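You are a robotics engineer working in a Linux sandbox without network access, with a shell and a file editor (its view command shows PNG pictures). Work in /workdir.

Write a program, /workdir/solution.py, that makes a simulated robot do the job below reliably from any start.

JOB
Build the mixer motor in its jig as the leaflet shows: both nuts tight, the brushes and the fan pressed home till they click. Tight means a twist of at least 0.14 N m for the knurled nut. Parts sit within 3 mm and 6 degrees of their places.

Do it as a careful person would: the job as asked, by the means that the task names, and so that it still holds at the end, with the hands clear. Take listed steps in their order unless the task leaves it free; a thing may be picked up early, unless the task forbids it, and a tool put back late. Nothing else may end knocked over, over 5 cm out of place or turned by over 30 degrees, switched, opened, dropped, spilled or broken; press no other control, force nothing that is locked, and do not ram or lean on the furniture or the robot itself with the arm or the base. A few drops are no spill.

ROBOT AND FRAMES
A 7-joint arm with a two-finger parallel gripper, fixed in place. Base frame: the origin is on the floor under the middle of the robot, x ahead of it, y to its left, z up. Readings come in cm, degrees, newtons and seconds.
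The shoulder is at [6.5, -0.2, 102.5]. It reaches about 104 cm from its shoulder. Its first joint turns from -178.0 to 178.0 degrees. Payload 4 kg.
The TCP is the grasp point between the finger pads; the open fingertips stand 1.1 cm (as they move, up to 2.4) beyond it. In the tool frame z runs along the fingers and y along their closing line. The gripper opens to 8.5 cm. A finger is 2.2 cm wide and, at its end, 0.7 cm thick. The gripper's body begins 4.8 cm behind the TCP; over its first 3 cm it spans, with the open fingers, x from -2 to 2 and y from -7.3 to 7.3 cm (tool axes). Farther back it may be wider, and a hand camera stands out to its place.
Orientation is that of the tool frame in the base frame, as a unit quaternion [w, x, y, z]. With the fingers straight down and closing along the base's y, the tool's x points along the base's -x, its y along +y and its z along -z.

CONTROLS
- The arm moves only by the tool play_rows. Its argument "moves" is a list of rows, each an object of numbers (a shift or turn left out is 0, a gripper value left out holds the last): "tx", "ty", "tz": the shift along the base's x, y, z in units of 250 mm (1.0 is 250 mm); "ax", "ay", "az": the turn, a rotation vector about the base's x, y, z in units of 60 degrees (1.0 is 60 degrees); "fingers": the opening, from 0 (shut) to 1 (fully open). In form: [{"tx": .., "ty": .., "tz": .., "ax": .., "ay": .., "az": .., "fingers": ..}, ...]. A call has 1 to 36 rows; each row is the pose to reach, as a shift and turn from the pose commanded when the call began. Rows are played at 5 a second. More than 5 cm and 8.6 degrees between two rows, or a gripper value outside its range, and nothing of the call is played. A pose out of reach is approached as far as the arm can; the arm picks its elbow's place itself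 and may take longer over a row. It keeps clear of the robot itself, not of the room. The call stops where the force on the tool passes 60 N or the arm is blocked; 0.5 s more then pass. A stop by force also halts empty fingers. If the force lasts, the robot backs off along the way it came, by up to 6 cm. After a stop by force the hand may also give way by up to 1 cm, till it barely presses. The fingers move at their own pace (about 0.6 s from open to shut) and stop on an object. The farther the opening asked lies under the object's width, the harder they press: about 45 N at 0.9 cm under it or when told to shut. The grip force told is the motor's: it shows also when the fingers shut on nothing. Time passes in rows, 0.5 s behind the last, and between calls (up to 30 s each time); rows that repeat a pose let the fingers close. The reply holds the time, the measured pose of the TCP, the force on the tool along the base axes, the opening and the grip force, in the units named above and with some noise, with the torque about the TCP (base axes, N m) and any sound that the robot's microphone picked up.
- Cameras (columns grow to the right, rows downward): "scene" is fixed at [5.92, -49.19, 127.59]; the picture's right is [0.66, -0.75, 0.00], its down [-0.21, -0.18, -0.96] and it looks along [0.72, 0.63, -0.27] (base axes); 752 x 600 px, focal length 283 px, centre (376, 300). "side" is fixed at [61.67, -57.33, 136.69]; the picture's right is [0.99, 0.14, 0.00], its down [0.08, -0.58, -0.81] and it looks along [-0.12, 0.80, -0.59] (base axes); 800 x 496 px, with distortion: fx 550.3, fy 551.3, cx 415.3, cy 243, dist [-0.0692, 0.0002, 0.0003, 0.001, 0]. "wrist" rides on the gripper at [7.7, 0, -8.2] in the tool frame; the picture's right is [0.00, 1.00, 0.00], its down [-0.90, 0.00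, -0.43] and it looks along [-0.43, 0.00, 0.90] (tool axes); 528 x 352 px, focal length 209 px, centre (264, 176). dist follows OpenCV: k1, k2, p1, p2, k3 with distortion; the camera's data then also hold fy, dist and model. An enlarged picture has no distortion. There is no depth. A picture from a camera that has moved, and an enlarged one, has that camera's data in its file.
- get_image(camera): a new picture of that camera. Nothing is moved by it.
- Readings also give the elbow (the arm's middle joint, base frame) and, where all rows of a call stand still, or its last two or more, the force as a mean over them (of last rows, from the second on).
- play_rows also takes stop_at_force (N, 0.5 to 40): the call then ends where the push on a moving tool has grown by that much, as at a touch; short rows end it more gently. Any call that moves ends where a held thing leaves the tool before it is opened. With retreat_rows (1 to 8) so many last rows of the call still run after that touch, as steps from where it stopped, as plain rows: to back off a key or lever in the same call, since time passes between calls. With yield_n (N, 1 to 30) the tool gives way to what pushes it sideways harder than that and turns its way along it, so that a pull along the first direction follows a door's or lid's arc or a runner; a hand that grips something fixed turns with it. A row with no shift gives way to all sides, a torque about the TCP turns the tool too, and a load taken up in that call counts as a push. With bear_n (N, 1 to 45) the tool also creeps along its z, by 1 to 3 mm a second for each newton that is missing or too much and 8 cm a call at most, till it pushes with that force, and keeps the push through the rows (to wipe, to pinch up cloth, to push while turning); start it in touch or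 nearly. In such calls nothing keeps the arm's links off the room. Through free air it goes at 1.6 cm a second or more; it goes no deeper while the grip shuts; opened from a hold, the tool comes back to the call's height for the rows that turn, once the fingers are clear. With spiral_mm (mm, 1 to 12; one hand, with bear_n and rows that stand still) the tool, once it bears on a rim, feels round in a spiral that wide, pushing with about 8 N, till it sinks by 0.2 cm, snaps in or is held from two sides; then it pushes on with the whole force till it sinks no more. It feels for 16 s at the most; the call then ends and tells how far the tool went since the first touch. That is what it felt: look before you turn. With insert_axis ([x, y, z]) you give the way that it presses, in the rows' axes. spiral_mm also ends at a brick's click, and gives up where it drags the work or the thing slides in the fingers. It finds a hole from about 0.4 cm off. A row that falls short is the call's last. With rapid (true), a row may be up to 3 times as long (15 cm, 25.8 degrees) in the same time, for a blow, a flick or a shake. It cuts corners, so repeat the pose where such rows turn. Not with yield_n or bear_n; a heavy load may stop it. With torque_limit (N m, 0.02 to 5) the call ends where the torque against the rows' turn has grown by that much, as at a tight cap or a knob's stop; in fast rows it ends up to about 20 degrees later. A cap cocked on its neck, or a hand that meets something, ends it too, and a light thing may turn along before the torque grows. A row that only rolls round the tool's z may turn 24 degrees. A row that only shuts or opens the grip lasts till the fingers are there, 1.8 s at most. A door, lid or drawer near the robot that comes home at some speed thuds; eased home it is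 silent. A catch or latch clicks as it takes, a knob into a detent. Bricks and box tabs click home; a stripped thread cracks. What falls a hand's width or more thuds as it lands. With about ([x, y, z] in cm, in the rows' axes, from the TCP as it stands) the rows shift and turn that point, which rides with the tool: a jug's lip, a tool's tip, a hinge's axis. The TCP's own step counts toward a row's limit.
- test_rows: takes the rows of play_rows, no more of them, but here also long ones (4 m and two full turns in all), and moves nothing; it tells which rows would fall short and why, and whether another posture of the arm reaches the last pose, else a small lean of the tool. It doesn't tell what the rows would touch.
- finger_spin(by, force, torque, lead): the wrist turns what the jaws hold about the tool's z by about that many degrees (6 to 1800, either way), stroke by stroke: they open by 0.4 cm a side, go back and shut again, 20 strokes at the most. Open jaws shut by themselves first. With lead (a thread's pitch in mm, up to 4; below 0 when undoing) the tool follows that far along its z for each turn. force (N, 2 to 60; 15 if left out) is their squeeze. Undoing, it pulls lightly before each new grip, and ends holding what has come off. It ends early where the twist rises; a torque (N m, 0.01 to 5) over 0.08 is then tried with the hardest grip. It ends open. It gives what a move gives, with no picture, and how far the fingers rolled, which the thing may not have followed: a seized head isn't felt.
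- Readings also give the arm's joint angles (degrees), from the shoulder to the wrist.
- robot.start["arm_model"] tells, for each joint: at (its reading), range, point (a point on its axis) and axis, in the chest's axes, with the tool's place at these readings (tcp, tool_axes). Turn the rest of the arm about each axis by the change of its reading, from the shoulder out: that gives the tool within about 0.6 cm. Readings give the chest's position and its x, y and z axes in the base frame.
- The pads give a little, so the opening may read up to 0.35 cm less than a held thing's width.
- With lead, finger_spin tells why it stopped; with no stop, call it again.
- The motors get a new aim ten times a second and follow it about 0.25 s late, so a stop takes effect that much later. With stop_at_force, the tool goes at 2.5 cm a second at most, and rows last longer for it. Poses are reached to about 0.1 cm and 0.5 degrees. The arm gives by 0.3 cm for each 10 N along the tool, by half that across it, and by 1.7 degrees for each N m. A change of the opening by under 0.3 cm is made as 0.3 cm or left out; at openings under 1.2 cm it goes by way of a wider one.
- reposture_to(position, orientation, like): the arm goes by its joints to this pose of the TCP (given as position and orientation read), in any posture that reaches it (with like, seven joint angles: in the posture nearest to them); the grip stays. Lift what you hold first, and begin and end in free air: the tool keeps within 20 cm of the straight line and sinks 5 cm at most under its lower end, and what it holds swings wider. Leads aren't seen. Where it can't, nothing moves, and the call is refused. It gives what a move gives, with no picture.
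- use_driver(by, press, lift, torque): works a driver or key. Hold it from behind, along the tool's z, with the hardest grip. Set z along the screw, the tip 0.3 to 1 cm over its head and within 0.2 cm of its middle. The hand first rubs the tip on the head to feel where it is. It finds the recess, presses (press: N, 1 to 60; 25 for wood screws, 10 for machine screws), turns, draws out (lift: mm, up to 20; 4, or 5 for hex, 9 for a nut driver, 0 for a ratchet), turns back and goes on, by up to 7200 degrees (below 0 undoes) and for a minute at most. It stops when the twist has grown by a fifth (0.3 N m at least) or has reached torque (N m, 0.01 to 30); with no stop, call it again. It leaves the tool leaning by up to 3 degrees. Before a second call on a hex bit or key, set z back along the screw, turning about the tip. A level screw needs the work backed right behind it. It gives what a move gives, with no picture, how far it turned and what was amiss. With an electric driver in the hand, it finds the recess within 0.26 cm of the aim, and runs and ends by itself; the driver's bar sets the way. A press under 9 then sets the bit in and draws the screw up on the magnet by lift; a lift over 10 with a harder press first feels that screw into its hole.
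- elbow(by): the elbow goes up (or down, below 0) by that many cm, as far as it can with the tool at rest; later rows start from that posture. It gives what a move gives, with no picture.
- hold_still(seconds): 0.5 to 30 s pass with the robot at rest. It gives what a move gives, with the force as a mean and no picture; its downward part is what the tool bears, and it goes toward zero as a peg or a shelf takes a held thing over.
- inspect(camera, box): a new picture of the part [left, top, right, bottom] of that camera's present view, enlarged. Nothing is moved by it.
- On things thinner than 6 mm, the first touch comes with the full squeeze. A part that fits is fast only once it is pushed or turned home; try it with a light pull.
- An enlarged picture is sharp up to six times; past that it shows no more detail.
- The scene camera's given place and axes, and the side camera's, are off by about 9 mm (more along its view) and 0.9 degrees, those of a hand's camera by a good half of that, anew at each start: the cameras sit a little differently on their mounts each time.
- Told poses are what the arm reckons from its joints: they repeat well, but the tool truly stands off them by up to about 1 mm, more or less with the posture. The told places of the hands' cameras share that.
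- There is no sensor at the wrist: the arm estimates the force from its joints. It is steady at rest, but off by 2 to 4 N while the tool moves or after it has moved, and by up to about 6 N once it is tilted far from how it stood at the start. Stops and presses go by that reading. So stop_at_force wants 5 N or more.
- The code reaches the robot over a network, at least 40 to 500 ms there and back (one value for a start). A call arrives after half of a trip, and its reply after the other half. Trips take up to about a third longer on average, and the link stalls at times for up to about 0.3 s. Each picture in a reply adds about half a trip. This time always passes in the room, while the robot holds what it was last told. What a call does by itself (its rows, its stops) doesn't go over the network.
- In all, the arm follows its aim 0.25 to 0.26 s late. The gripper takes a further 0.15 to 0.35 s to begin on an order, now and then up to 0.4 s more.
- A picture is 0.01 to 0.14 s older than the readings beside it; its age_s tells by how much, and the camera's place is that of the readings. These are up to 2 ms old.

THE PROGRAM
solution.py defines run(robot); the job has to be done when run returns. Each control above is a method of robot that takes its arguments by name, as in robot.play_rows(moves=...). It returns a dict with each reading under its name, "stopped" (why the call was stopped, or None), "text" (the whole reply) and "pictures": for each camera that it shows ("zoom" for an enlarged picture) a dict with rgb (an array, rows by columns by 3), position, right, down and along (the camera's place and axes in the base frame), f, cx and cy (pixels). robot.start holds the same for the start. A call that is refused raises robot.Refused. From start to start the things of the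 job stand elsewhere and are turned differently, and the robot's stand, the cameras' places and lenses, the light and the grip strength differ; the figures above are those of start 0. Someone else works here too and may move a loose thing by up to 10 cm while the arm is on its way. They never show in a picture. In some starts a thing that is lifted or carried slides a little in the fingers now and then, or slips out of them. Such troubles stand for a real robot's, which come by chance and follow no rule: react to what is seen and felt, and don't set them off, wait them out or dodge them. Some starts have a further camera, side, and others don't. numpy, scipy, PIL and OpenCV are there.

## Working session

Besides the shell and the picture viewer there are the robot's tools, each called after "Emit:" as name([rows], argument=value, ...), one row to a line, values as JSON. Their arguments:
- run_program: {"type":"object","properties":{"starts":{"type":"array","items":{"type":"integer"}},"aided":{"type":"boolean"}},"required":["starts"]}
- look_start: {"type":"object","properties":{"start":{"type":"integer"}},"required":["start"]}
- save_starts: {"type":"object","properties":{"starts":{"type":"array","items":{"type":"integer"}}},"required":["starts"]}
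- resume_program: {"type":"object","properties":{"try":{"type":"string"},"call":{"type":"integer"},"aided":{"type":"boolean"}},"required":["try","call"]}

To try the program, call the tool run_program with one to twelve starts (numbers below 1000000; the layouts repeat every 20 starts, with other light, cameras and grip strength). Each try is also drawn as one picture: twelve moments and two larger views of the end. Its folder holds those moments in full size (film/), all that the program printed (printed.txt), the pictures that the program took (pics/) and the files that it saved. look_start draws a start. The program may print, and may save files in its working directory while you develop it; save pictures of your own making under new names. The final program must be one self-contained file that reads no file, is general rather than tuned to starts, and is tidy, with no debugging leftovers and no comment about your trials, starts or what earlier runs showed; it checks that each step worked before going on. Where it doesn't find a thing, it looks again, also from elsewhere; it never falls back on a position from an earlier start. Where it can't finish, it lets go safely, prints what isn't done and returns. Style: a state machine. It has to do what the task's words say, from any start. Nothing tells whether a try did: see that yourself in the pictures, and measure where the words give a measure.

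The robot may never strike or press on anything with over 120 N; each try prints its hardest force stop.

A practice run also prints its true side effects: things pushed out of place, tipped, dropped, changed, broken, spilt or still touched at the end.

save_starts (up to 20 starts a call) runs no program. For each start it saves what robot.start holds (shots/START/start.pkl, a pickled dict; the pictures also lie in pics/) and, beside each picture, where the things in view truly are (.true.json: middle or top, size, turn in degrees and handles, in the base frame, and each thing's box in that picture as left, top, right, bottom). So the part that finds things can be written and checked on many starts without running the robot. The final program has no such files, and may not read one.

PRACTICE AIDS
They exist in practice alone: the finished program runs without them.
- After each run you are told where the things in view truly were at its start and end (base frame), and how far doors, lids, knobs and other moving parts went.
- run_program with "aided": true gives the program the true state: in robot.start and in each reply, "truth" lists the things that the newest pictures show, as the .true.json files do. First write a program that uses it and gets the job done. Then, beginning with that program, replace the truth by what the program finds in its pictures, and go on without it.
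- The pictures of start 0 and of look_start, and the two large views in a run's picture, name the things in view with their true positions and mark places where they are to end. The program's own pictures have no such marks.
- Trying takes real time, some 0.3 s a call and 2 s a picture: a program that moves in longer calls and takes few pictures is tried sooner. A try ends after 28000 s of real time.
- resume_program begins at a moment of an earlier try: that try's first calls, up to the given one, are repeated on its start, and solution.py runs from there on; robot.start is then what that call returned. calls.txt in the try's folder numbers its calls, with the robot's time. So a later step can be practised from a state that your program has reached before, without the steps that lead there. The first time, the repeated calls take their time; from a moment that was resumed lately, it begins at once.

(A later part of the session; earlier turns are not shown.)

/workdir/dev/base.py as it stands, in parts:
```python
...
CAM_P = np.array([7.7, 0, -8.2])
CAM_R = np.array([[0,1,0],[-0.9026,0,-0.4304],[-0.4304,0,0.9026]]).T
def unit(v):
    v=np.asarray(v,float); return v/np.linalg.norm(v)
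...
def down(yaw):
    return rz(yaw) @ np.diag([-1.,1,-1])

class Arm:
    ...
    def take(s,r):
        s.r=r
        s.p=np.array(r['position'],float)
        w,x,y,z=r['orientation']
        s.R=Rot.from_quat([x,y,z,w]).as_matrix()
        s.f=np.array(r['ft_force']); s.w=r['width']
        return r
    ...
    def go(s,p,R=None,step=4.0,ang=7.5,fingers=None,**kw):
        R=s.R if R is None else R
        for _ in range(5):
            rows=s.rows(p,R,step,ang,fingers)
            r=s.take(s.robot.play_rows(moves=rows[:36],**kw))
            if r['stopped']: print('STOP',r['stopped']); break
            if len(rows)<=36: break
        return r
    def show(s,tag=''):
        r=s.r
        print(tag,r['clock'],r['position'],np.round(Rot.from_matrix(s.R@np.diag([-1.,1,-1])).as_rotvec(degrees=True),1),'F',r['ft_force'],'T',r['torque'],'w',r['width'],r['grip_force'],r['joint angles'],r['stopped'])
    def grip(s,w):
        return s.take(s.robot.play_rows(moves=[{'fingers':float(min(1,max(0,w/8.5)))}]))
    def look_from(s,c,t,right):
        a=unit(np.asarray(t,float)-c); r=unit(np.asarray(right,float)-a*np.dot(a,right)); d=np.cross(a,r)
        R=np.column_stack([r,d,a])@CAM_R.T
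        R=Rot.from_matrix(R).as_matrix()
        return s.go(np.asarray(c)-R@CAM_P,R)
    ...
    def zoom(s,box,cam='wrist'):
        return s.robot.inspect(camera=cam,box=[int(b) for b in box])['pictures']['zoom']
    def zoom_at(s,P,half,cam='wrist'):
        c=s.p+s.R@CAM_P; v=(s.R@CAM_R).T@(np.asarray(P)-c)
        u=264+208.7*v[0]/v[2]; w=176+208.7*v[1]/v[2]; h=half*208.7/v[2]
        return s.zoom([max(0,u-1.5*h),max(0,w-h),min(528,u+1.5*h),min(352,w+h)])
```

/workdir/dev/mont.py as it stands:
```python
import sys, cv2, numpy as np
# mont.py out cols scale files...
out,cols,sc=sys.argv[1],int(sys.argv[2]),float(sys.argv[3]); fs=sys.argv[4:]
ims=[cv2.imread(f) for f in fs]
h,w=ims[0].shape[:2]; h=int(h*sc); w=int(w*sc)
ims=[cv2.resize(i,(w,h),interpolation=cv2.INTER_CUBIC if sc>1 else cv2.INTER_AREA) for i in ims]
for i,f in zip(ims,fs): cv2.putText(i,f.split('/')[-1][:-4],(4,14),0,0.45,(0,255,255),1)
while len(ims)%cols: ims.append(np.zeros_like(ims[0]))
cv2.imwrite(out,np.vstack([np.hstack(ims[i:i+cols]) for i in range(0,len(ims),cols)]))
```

View /tmp/m1.png

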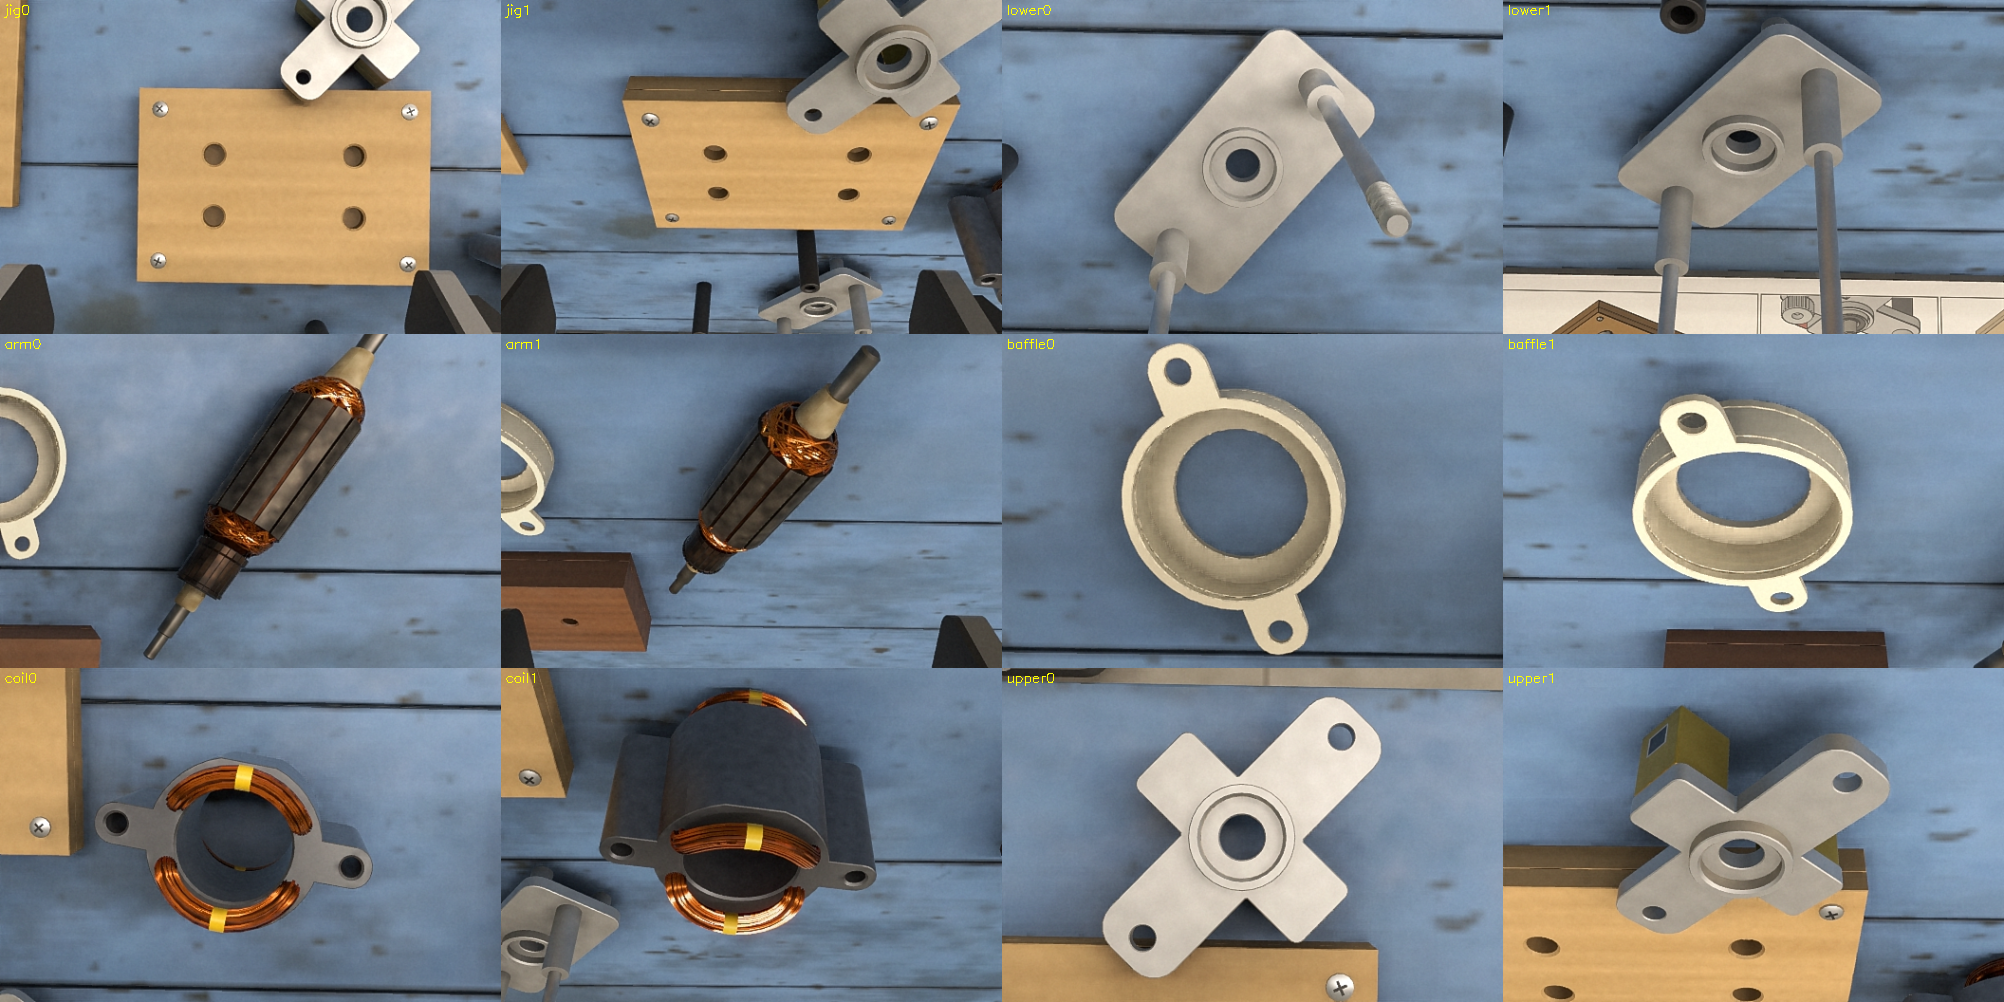

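View /tmp/m2.png

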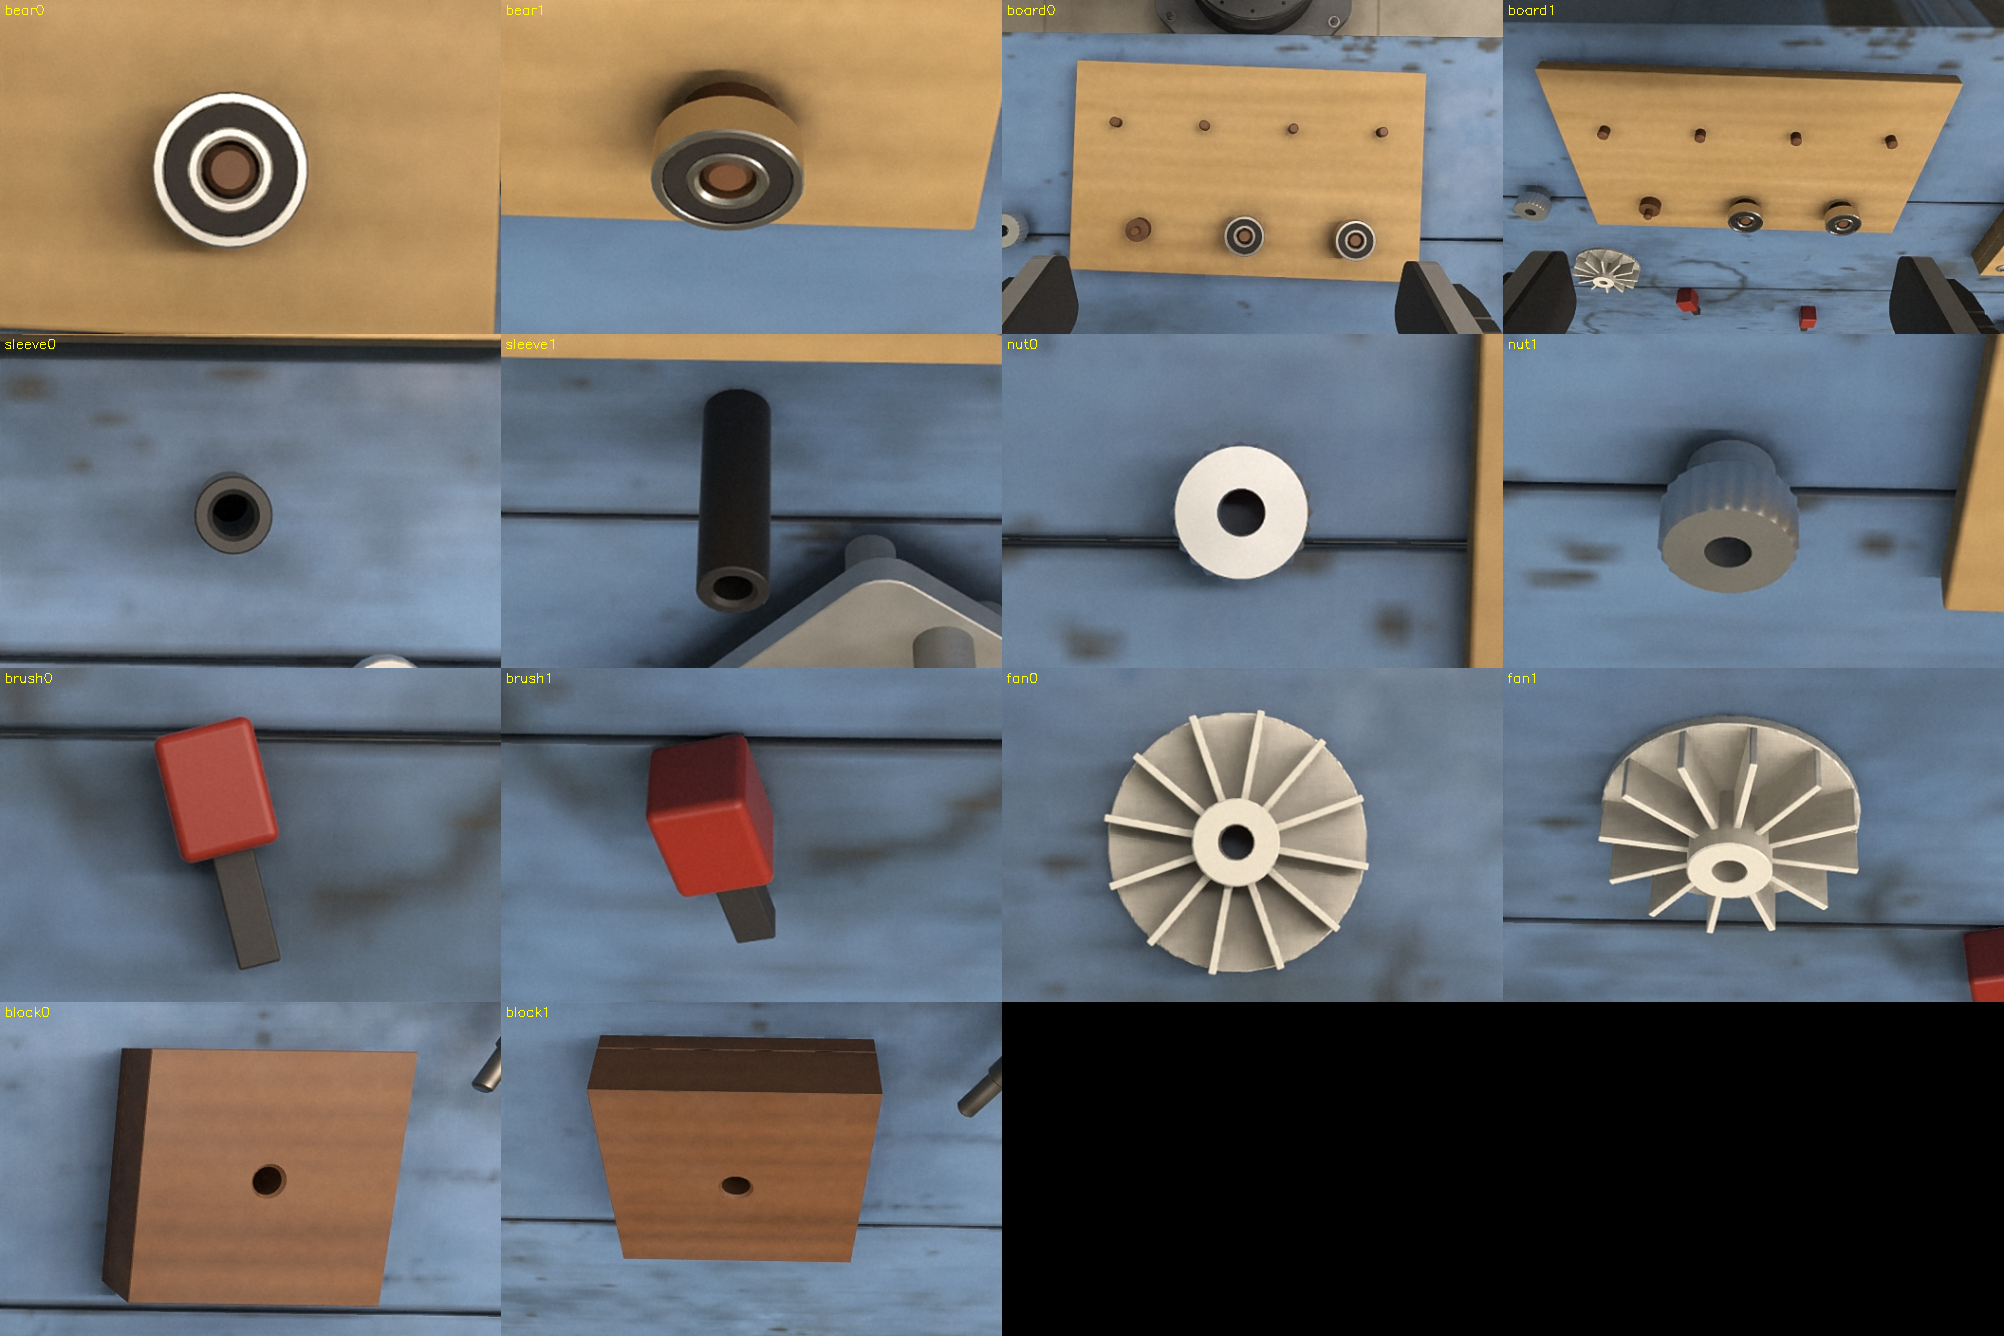

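```bash
cd /workdir; cat > dev/e1.py <<'EOF'
from PIL import Image
def turn_to(a,p,yaw0,yaw1):
    n=max(1,int(abs(yaw1-yaw0)/100)+1)
    for i in range(1,n+1): a.go(p,down(yaw0+(yaw1-yaw0)*i/n))
def run(robot):
    a=Arm(robot)
    data={}
    def rec(key,z):
        z=dict(z); z['p']=a.p.copy(); z['R']=a.R.copy(); z['w']=a.w; z['q']=a.r['joint angles']; data[key]=z
    side=robot.start['pictures']['side']
    P=np.array([58,-10,112.])
    a.go([50,20,112],down(0))
    a.go([55,5,112],down(90)); a.go(P,down(90)); a.show()
    def sidezoom(tag):
        v=np.array([side['right'],side['down'],side['along']])@(a.p+[0,0,7]-side['position'])
        u=side['cx']+side['f']*v[0]/v[2]; w=side['cy']+side['f']*v[1]/v[2]; h=14*side['f']/v[2]
        z=a.zoom([max(0,u-1.6*h),max(0,w-h),min(800,u+1.6*h),min(496,w+h)],'side'); rec(tag,z)
        Image.fromarray(z['rgb']).save(tag+'.png')
    # tool z perpendicular to the side camera's ray
    P=np.array([57,-5,103.])
    ray=unit(P+[0,0,7]-side['position']); 
    T=Rot.from_rotvec([-np.degrees(np.arcsin(-ray[2])),0,0],degrees=True).as_matrix()
    for yaw in (90,180):
        a.go(P,T@down(yaw+5)); a.show()
        for w in (8.5,2.5):
            a.grip(w); sidezoom(f'g{yaw}_{w}')
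    a.go([55,10,105],down(180))
    for w in (8.5,5,2.5,0):
        a.grip(w); a.take(robot.hold_still(seconds=0.5)); a.show()
        z=a.zoom([132,176,396,352]); rec(f'f{w}',z); Image.fromarray(z['rgb']).save(f'f{w}.png')
    a.grip(8.5)
    J=np.array([49,25,74.])
    # pure spins
    a.go([49,25,92],down(180))
    last=180
    for yaw in (180,120,60,120,180,240,300,350):
        a.go([49,25,92],down(yaw)); a.show()
        if ('spin',yaw) not in data: rec(('spin',yaw),a.zoom_at(J,7.5))
    a.go([49,25,100],down(260));a.go([49,25,100],down(180))
    for i,(dx,dy,dz) in enumerate([(-8,0,0),(6,0,0),(0,10,0),(0,-10,0),(0,0,14),(0,0,-6)]):
        a.go([47+dx,25+dy,92+dz],down(180)); a.show(); rec(('shift',i),a.zoom_at(J,7.5))
    a.go([49,25,100],down(180))
    for i,d in enumerate([[0,0,1],[-0.4,0,1],[0.2,0.5,1],[0.2,-0.5,1]]):
        a.look_from(J+unit(d)*26,J,[0,-1,0]); a.show(); rec(('tilt',i),a.zoom_at(J,7.5))
    a.go([49,25,100],down(180))
    items=[('lower',[65.4,28.6,80],10,-40),('lowerb',[65.4,28.6,74],5,-40),('arm',[45.2,65.8,73.8],7,61),('baffle',[43.6,53.8,73],4.5,18),('coil',[53.5,39.3,76],6,-100),('upper',[41.6,28.5,74.5],4.5,-44),
      ('bear',[48.6,6.5,74],2.2,0),('sleeve',[57.8,27,74.5],3,0),('nut',[48.3,-12.9,73],2,0),('brush',[62.4,-4.5,72.7],2.2,15),('fan',[57.1,-10.6,73],3,0),('block',[55.8,55,74],5.5,0)]
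    for name,P,h,yaw in items:
        P=np.array(P,float)
        dist=32 if name.startswith('lower') else (30 if name in('sleeve','coil') else 24)
        for i,(az,el) in enumerate([(0,90),(110,35),(180,45),(250,35)]):
            d=np.array([np.cos(np.radians(az))*np.cos(np.radians(el)),np.sin(np.radians(az))*np.cos(np.radians(el)),np.sin(np.radians(el))])
            right=[0,-1,0] if i==0 else np.cross([0,0,1],d)
            if i>0 and name=='arm' and az==250: pass
            a.look_from(P+d*dist+np.array([0,0,0]),P,right) if False else None
            # camera above the hand: keep the fingers high by aiming over the part
            c=P+d*dist
            aim=P+np.array([0,0,0]) if i==0 else P+np.array([0,0,dist*0.35])
            al=unit(aim-c); r=unit(np.asarray(right,float)-al*np.dot(al,right))
            if i>0: r=-r
            if i>0: aim=P-np.array([0,0,0.]); al=unit(aim-c); r=unit(r-al*np.dot(al,r))
            R=Rot.from_matrix(np.column_stack([r,np.cross(al,r),al])@CAM_R.T).as_matrix()
            p=c-R@CAM_P
            if i==0: continue
            data['plan',name,i]=(p,R)
        a.look_from(P+[0,0,dist],P,[0,-1,0]); rec((name,0),a.zoom_at(P,h))
        for i,yw in enumerate((90,180,270)):
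            R=down(yw); c=P+R@np.array([1,0,0])*dist*0.75+[0,0,dist*0.75 if not name.startswith('lower') else 26]
            a.go([a.p[0],a.p[1],max(a.p[2],96)])
            q=c-R@CAM_P
            if name in('lower','lowerb','sleeve') and yw==180: continue
            a.go([q[0],q[1],max(q[2],96)],R); a.go(q,R); 
            rec((name,i+1),a.zoom_at(P,h))
        a.go([a.p[0],a.p[1],100],down(200))
    pickle.dump(data,open('views.pkl','wb'))
EOF
cat dev/base.py dev/e1.py > solution.py
```

```text
(no output)
```

Emit:
run_program(starts=[0])

```text
start 0: the program ran to its end; ended at 354 s after 237 calls; force stops 0; side effects: none; picture: runs/006_start0/film.png
truly, at the start (base frame, cm): lower bracket middle [65.4, 28.6, 80.3], turned -40.0 degrees; sealed bearing middle [48.6, 6.5, 73.7], turned -92.0 degrees; mixer armature middle [45.2, 65.8, 73.8], turned 61.0 degrees; air baffle middle [43.6, 53.8, 72.8], turned 18.0 degrees; field coil middle [53.5, 39.3, 75.6], turned -100.0 degrees; upper bracket middle [41.6, 28.5, 73.7], turned -44.0 degrees; sealed bearing middle [48.4, 0.5, 73.7], turned -92.0 degrees; spacer sleeve middle [65.8, 19.4, 74.1], turned -167.0 degrees; spacer sleeve middle [57.8, 27.0, 74.1], turned -179.0 degrees; knurled nut middle [77.9, -7.8, 72.8], turned -47.0 degrees; carbon brush middle [65.5, 6.0, 72.7], turned -93.0 degrees; knurled nut middle [48.3, -12.9, 72.8], turned 24.0 degrees; carbon brush middle [62.4, -4.5, 72.7], turned -75.0 degrees; cooling fan middle [57.1, -10.6, 72.8], turned 50.0 degrees; drilled block middle [55.8, 55.0, 73.2], turned -90.0 degrees
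truly, at the end (base frame, cm): lower bracket middle [65.4, 28.6, 80.3], turned -40.0 degrees; sealed bearing middle [48.6, 6.5, 73.7], turned -92.0 degrees; mixer armature middle [45.2, 65.8, 73.8], turned 61.0 degrees; air baffle middle [43.6, 53.8, 72.8], turned 18.0 degrees; field coil middle [53.5, 39.3, 75.6], turned -100.0 degrees; upper bracket middle [41.6, 28.5, 73.7], turned -44.0 degrees; sealed bearing middle [48.4, 0.5, 73.7], turned -92.0 degrees; spacer sleeve middle [65.8, 19.4, 74.1], turned -167.0 degrees; spacer sleeve middle [57.8, 27.0, 74.1], turned -179.0 degrees; knurled nut middle [77.9, -7.8, 72.8], turned -47.0 degrees; carbon brush middle [65.5, 6.0, 72.7], turned -93.0 degrees; knurled nut middle [48.3, -12.9, 72.8], turned 24.0 degrees; carbon brush middle [62.4, -4.5, 72.7], turned -75.0 degrees; cooling fan middle [57.1, -10.6, 72.8], turned 50.0 degrees; drilled block middle [55.8, 55.0, 73.2], turned -90.0 degrees; leaflet middle [85.3, 25.1, 85.3], turned -91.0 degrees
[0.3, -0.62, 0.28] w 8.48 0.1 [-18.5, 57.1, -109.8, 67.2, 64.5, 117.5, 175.5] None
 35.6 [48.92, 25.02, 92.02] [-0.2 -0.1 60.3] F [-0.7, -3.8, -0.7] T [0.48, -0.3, 0.24] w 8.48 0.0 [-6.6, 68.6, -96.0, 85.8, 69.1, 97.3, 158.6] None
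 37.6 [48.86, 25.06, 91.97] [-0.1 -0.3 82.7] F [-1.2, -1.7, 0.0] T [0.26, -0.62, 0.09] w 8.48 0.1 [-1.5, 83.3, -117.1, 86.2, 84.7, 117.3, 175.2] None
 38.5 [48.79, 24.97, 91.98] [-0.3 -0.3 82.7] F [-0.7, -1.7, 1.0] T [0.21, -0.46, 0.04] w 8.48 0.1 [-1.6, 83.3, -117.1, 86.5, 84.6, 117.3, 175.0] None
 39.3 [48.71, 25.06, 92.02] [-0.3 -0.3 83.2] F [-0.2, -1.7, 0.6] T [0.17, -0.39, 0.1] w 8.48 0.2 [-1.5, 83.2, -117.0, 86.5, 84.6, 117.2, 175.4] None
 44.2 [48.92, 24.99, 91.96] [  0.1  -0.2 -60.3] F [-0.8, -2.4, 0.3] T [0.45, -0.37, 0.15] w 8.48 0.1 [-7.1, 58.9, -82.5, 85.9, 58.7, 85.7, 44.2] None
 46.5 [49.06, 24.93, 92.03] [ 0.1  0.1 -9.4] F [-2.0, -2.0, -0.9] T [0.39, -0.58, -0.02] w 8.48 0.0 [-7.3, 64.7, -90.6, 85.4, 64.7, 92.5, 91.8] None
 54.4 [38.99, 24.94, 91.92] [ -0.5  -0.2 179.9] F [-1.8, -3.0, 1.4] T [0.44, -0.49, 0.15] w 8.48 0.0 [-1.9, 35.3, -59.9, 102.8, 34.7, 62.2, -70.5] None
 56.2 [53.08, 25.06, 92.07] [  0.4   0.4 180. ] F [0.6, -3.1, 0.6] T [0.41, -0.16, 0.08] w 8.48 0.0 [0.9, 47.5, -54.0, 77.3, 38.3, 74.3, -56.0] None
 57.7 [46.95, 34.97, 91.96] [   0.5   -0.  -180. ] F [2.5, -2.9, -0.2] T [0.24, 0.05, 0.2] w 8.48 0.2 [14.1, 47.4, -52.7, 76.8, 37.9, 73.6, -68.0] None
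 59.8 [47.0, 15.02, 92.01] [  0.2  -0.2 180. ] F [-0.2, -2.1, 1.0] T [0.41, -0.46, 0.03] w 8.48 0.1 [-17.5, 38.8, -60.6, 98.0, 36.7, 65.5, -53.7] None
 61.7 [46.96, 25.0, 106.07] [  0.2   0.  180. ] F [-1.1, -2.0, 0.7] T [0.17, -0.5, -0.05] w 8.48 0.1 [-0.9, 35.1, -61.0, 72.3, 30.1, 89.1, -55.5] None
 63.8 [46.97, 25.06, 85.96] [  -0.4   -0.  -179.9] F [-1.3, -0.8, -0.4] T [-0.01, -0.5, 0.17] w 8.48 0.0 [0.2, 47.1, -53.7, 93.8, 42.0, 61.6, -66.3] None
 67.2 [45.53, 25.06, 89.24] [-39.8   0.4 175.4] F [-0.6, -2.8, 1.7] T [0.19, -0.23, 0.29] w 8.48 0.0 [16.9, 27.6, -36.2, 116.5, 62.2, 39.8, -97.1] None
 69.4 [40.09, 25.03, 86.86] [  71.9    0.5 -164.7] F [0.5, -1.2, -1.7] T [-0.09, -0.4, 0.13] w 8.48 0.1 [43.7, 34.3, -28.7, 137.8, 102.3, 58.9, -161.0] None
 71.9 [48.4, 31.72, 88.09] [  20.9  -37.2 -166.6] F [1.0, -1.9, 0.0] T [0.14, -0.07, 0.34] w 8.48 0.2 [31.4, 51.6, -40.8, 77.5, 55.3, 84.6, -74.2] None
 75.0 [48.44, 18.33, 88.25] [-21.  -37.  166.4] F [1.1, 0.8, 2.4] T [-0.44, 0.03, 0.24] w 8.48 0.0 [-32.1, 39.0, -61.4, 120.1, 48.6, 20.9, -67.7] None
```

```bash
cd /workdir/runs/006_start0; head -18 printed.txt | cut -c1-200; python3 ../../dev/mont.py /tmp/m1.png 2 1.0 g90_8.5.png g90_2.5.png g180_8.5.png g180_2.5.png;  python3 ../../dev/mont.py /tmp/m2.png 2 1.2 f8.5.png f5.png f2.5.png f0.png
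```

```text
 6.4 [52.69, 11.3, 111.93] [ 0.1 -0.4 51.6] F [-1.1, -1.9, 0.9] T [0.32, -0.41, 0.06] w 8.52 0.1 [-18.5, 54.0, -105.8, 62.4, 61.8, 117.4, 175.4] None
 7.2 [52.65, 11.15, 111.64] [-0.2 -0.6 52.1] F [-1.6, -2.1, 1.0] T [0.35, -0.52, 0.2] w 8.52 0.1 [-18.9, 54.1, -105.9, 63.4, 62.0, 117.1, 175.5] None
 11.5 [52.65, 11.14, 111.55] [-0.4 -0.5 52.1] F [-1.8, -2.0, 1.1] T [0.28, -0.58, 0.23] w 2.45 0.0 [-18.9, 54.2, -105.8, 63.6, 62.0, 117.0, 175.4] None
 19.7 [52.51, 11.15, 111.49] [-0.4 -0.5 52.5] F [-0.4, -2.3, -0.3] T [0.39, -0.35, 0.21] w 8.52 0.0 [-18.9, 54.7, -106.9, 64.1, 62.6, 117.5, 175.1] None
 23.0 [52.51, 11.15, 111.49] [-0.4 -0.5 52.5] F [-0.4, -2.2, 0.0] T [0.38, -0.37, 0.21] w 5.03 0.0 [-18.9, 54.7, -106.9, 64.1, 62.6, 117.5, 175.1] None
 25.8 [52.51, 11.15, 111.49] [-0.4 -0.5 52.5] F [-0.4, -1.9, -0.1] T [0.34, -0.37, 0.21] w 2.52 0.0 [-18.9, 54.7, -106.9, 64.1, 62.6, 117.5, 175.1] None
 28.5 [52.51, 11.15, 111.49] [-0.4 -0.5 52.5] F [-0.4, -2.0, -0.1] T [0.36, -0.36, 0.22] w 0.0 33.2 [-18.9, 54.7, -106.9, 64.1, 62.6, 117.5, 175.1] None
 32.2 [52.32, 11.4, 111.12] [-0.2 -1.1 54. ] F [0.0, -2.6, 0.9] T [0.27, -0.25, 0.14] w 8.48 0.2 [-19.0, 55.6, -108.5, 65.6, 63.4, 117.4, 175.1] None
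 33.4 [52.15, 11.95, 110.26] [-0.2 -1.1 56.5] F [-2.6, -2.6, -1.0] T [0.3, -0.62, 0.28] w 8.48 0.1 [-18.5, 57.1, -109.8, 67.2, 64.5, 117.5, 175.5] None
 35.6 [48.92, 25.02, 92.02] [-0.2 -0.1 60.3] F [-0.7, -3.8, -0.7] T [0.48, -0.3, 0.24] w 8.48 0.0 [-6.6, 68.6, -96.0, 85.8, 69.1, 97.3, 158.6] None
 37.6 [48.86, 25.06, 91.97] [-0.1 -0.3 82.7] F [-1.2, -1.7, 0.0] T [0.26, -0.62, 0.09] w 8.48 0.1 [-1.5, 83.3, -117.1, 86.2, 84.7, 117.3, 175.2] None
 38.5 [48.79, 24.97, 91.98] [-0.3 -0.3 82.7] F [-0.7, -1.7, 1.0] T [0.21, -0.46, 0.04] w 8.48 0.1 [-1.6, 83.3, -117.1, 86.5, 84.6, 117.3, 175.0] None
 39.3 [48.71, 25.06, 92.02] [-0.3 -0.3 83.2] F [-0.2, -1.7, 0.6] T [0.17, -0.39, 0.1] w 8.48 0.2 [-1.5, 83.2, -117.0, 86.5, 84.6, 117.2, 175.4] None
 44.2 [48.92, 24.99, 91.96] [  0.1  -0.2 -60.3] F [-0.8, -2.4, 0.3] T [0.45, -0.37, 0.15] w 8.48 0.1 [-7.1, 58.9, -82.5, 85.9, 58.7, 85.7, 44.2] None
 46.5 [49.06, 24.93, 92.03] [ 0.1  0.1 -9.4] F [-2.0, -2.0, -0.9] T [0.39, -0.58, -0.02] w 8.48 0.0 [-7.3, 64.7, -90.6, 85.4, 64.7, 92.5, 91.8] None
 54.4 [38.99, 24.94, 91.92] [ -0.5  -0.2 179.9] F [-1.8, -3.0, 1.4] T [0.44, -0.49, 0.15] w 8.48 0.0 [-1.9, 35.3, -59.9, 102.8, 34.7, 62.2, -70.5] None
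 56.2 [53.08, 25.06, 92.07] [  0.4   0.4 180. ] F [0.6, -3.1, 0.6] T [0.41, -0.16, 0.08] w 8.48 0.0 [0.9, 47.5, -54.0, 77.3, 38.3, 74.3, -56.0] None
 57.7 [46.95, 34.97, 91.96] [   0.5   -0.  -180. ] F [2.5, -2.9, -0.2] T [0.24, 0.05, 0.2] w 8.48 0.2 [14.1, 47.4, -52.7, 76.8, 37.9, 73.6, -68.0] None
```

View /tmp/m1.png

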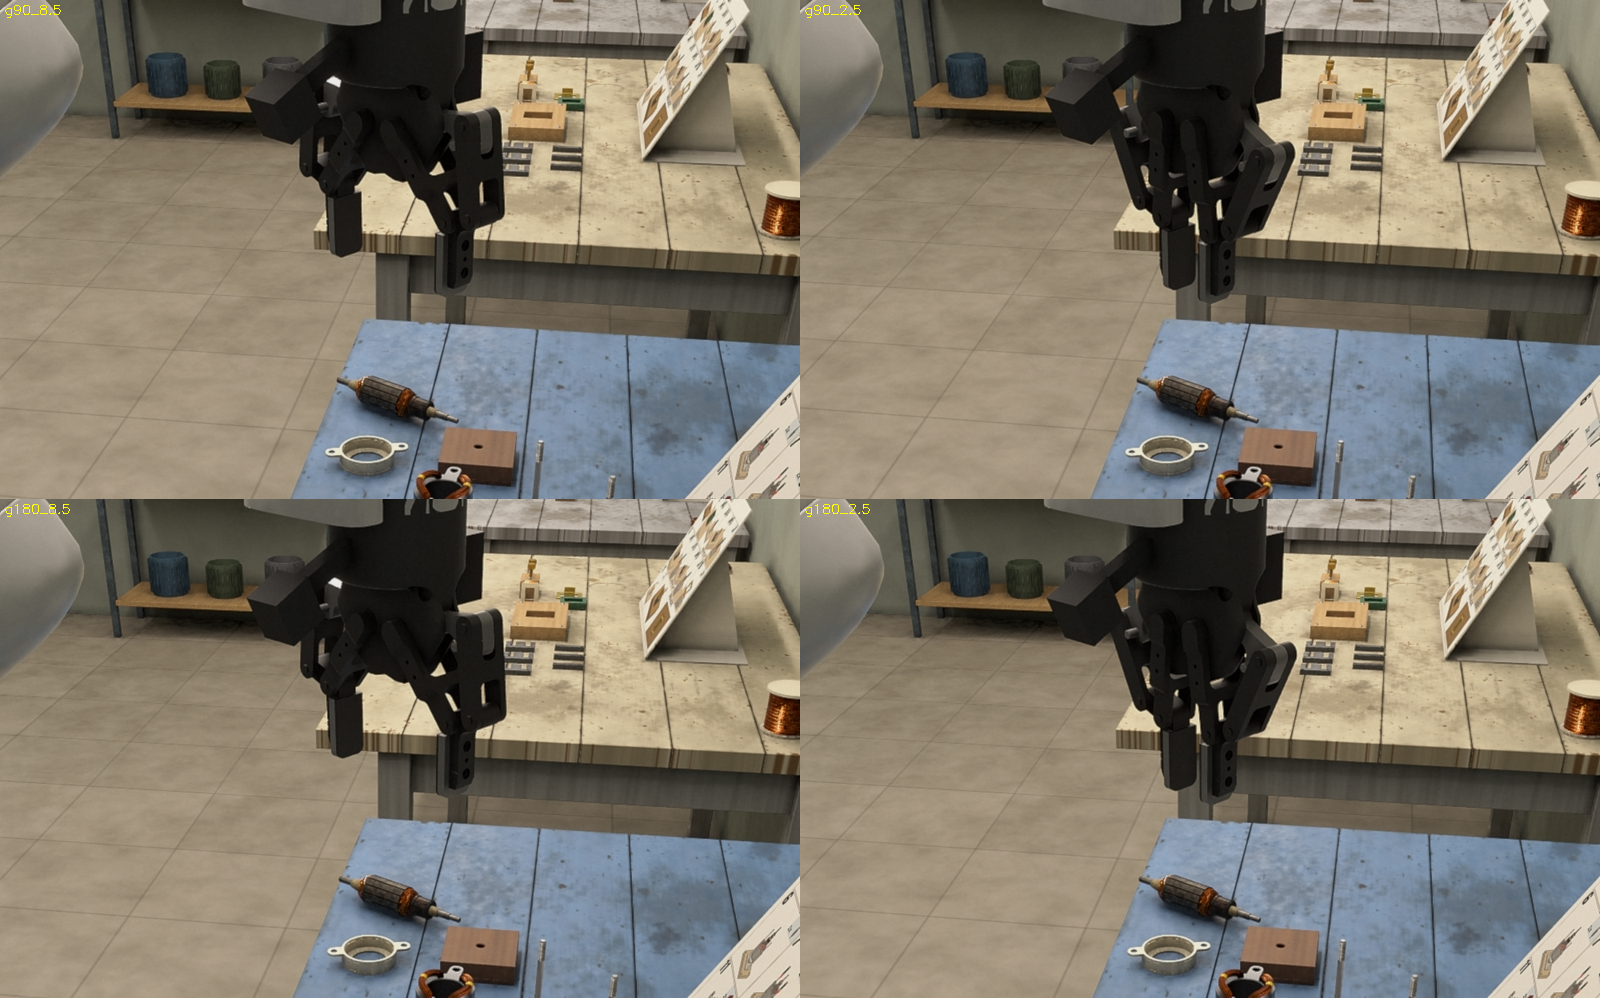

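View /tmp/m2.png

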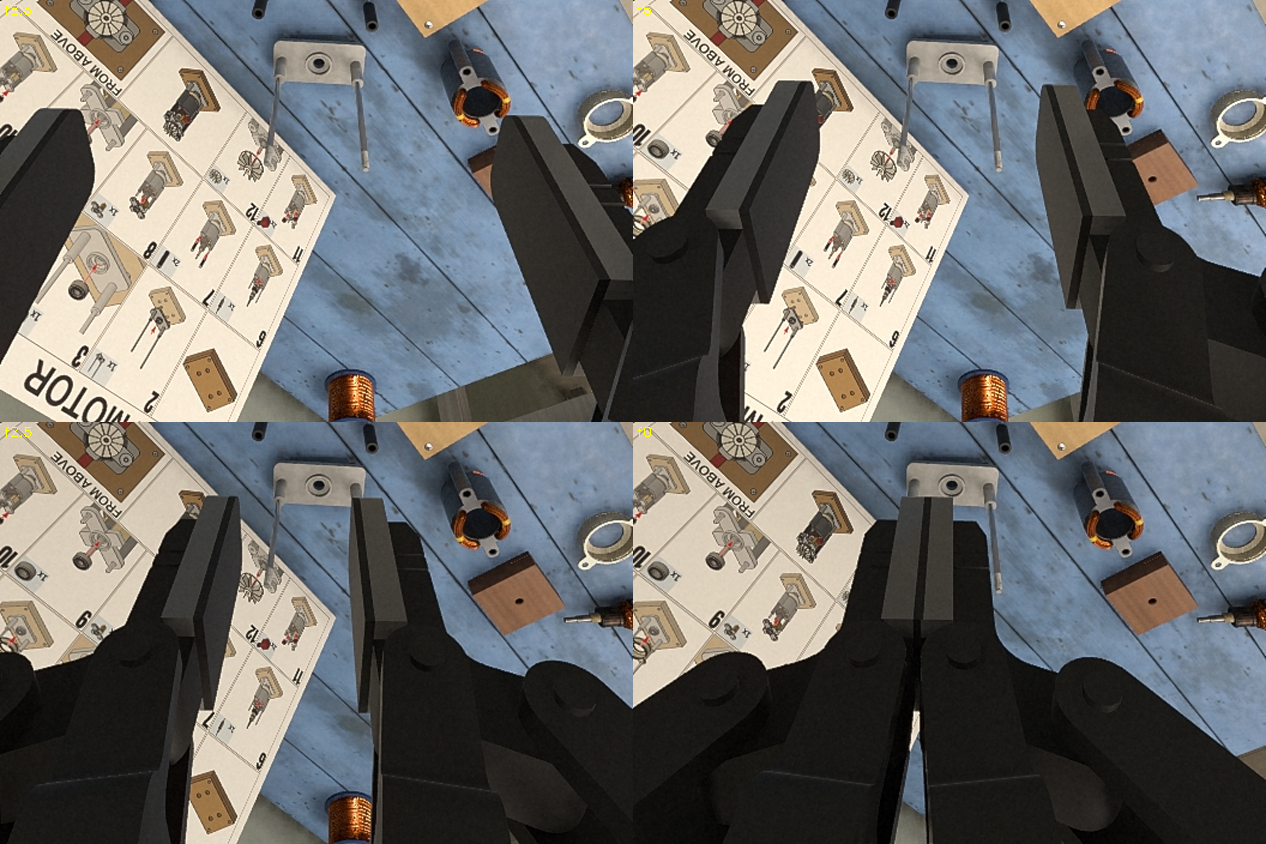

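```bash
cd /workdir; cat > /tmp/a.py <<'EOF'
import pickle, numpy as np, cv2
from scipy.spatial.transform import Rotation as Rot
np.set_printoptions(precision=4,suppress=True,linewidth=200)
ims=[]
for s in range(20):
    d=pickle.load(open(f'shots/{s}/start.pkl','rb'))
    w,x,y,z=d['orientation']; R=Rot.from_quat([x,y,z,w]).as_matrix(); p=d['pictures']['wrist']
    m=d['arm_model']
    if s<6: print(s,R.T@(p['position']-d['position']),R.T@p['along'],R.T@p['right'],p['f'], np.array(m['tcp'])+d['chest position']-d['position'], m['range'][1])
    im=p['rgb'].copy(); cv2.putText(im,str(s),(10,30),0,1,(255,255,0),2); ims.append(cv2.resize(im,(396,264),interpolation=cv2.INTER_AREA))
cv2.imwrite('/tmp/m1.png',np.vstack([np.hstack(ims[i:i+5]) for i in range(0,20,5)])[...,::-1])
D=pickle.load(open('runs/006_start0/views.pkl','rb'))
A=[]
for k,z in D.items():
    if isinstance(z,dict) and not str(k).startswith('g'):
        A.append(np.r_[z['R'].T@(z['position']-z['p']),z['R'].T@z['along'],z['R'].T@z['right']])
A=np.array(A); print(A.mean(0),A.std(0))
EOF
python3 /tmp/a.py
```

```text
0 [ 7.55    0.0051 -8.27  ] [-0.4304  0.0005  0.9026] [-0.0003  1.     -0.0007] 208.7 [0.   0.03 0.01] [-126.0, 126.0]
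1 [ 7.38 -0.05 -7.88] [-0.4309  0.0013  0.9024] [-0.0002  1.     -0.0016] 208.7 [ 0.03 -0.03  0.  ] [-126.0, 126.0]
2 [ 7.58   -0.0148 -8.24  ] [-0.4299  0.0008  0.9029] [-0.0018  1.     -0.0018] 208.7 [ 0.01 -0.03  0.  ] [-126.0, 126.0]
3 [ 7.5601 -0.0484 -8.2401] [-0.4303 -0.0009  0.9027] [-0.0003  1.      0.0008] 208.7 [ 0.03 -0.04  0.01] [-126.0, 126.0]
4 [ 7.57 -0.04 -8.22] [-0.4307  0.0015  0.9025] [ 0.0001  1.     -0.0015] 208.7 [ 0.01  0.   -0.01] [-126.0, 126.0]
5 [ 7.5601 -0.0249 -8.23  ] [-0.4289 -0.0017  0.9033] [-0.0014  1.      0.0012] 208.7 [ 0.01 -0.01 -0.01] [-126.0, 126.0]
[ 7.5569 -0.0298 -8.2342 -0.4303 -0.0005  0.9027  0.0003  1.      0.0007] [0.0217 0.0231 0.0354 0.0014 0.0013 0.0007 0.001  0.     0.0014]
```

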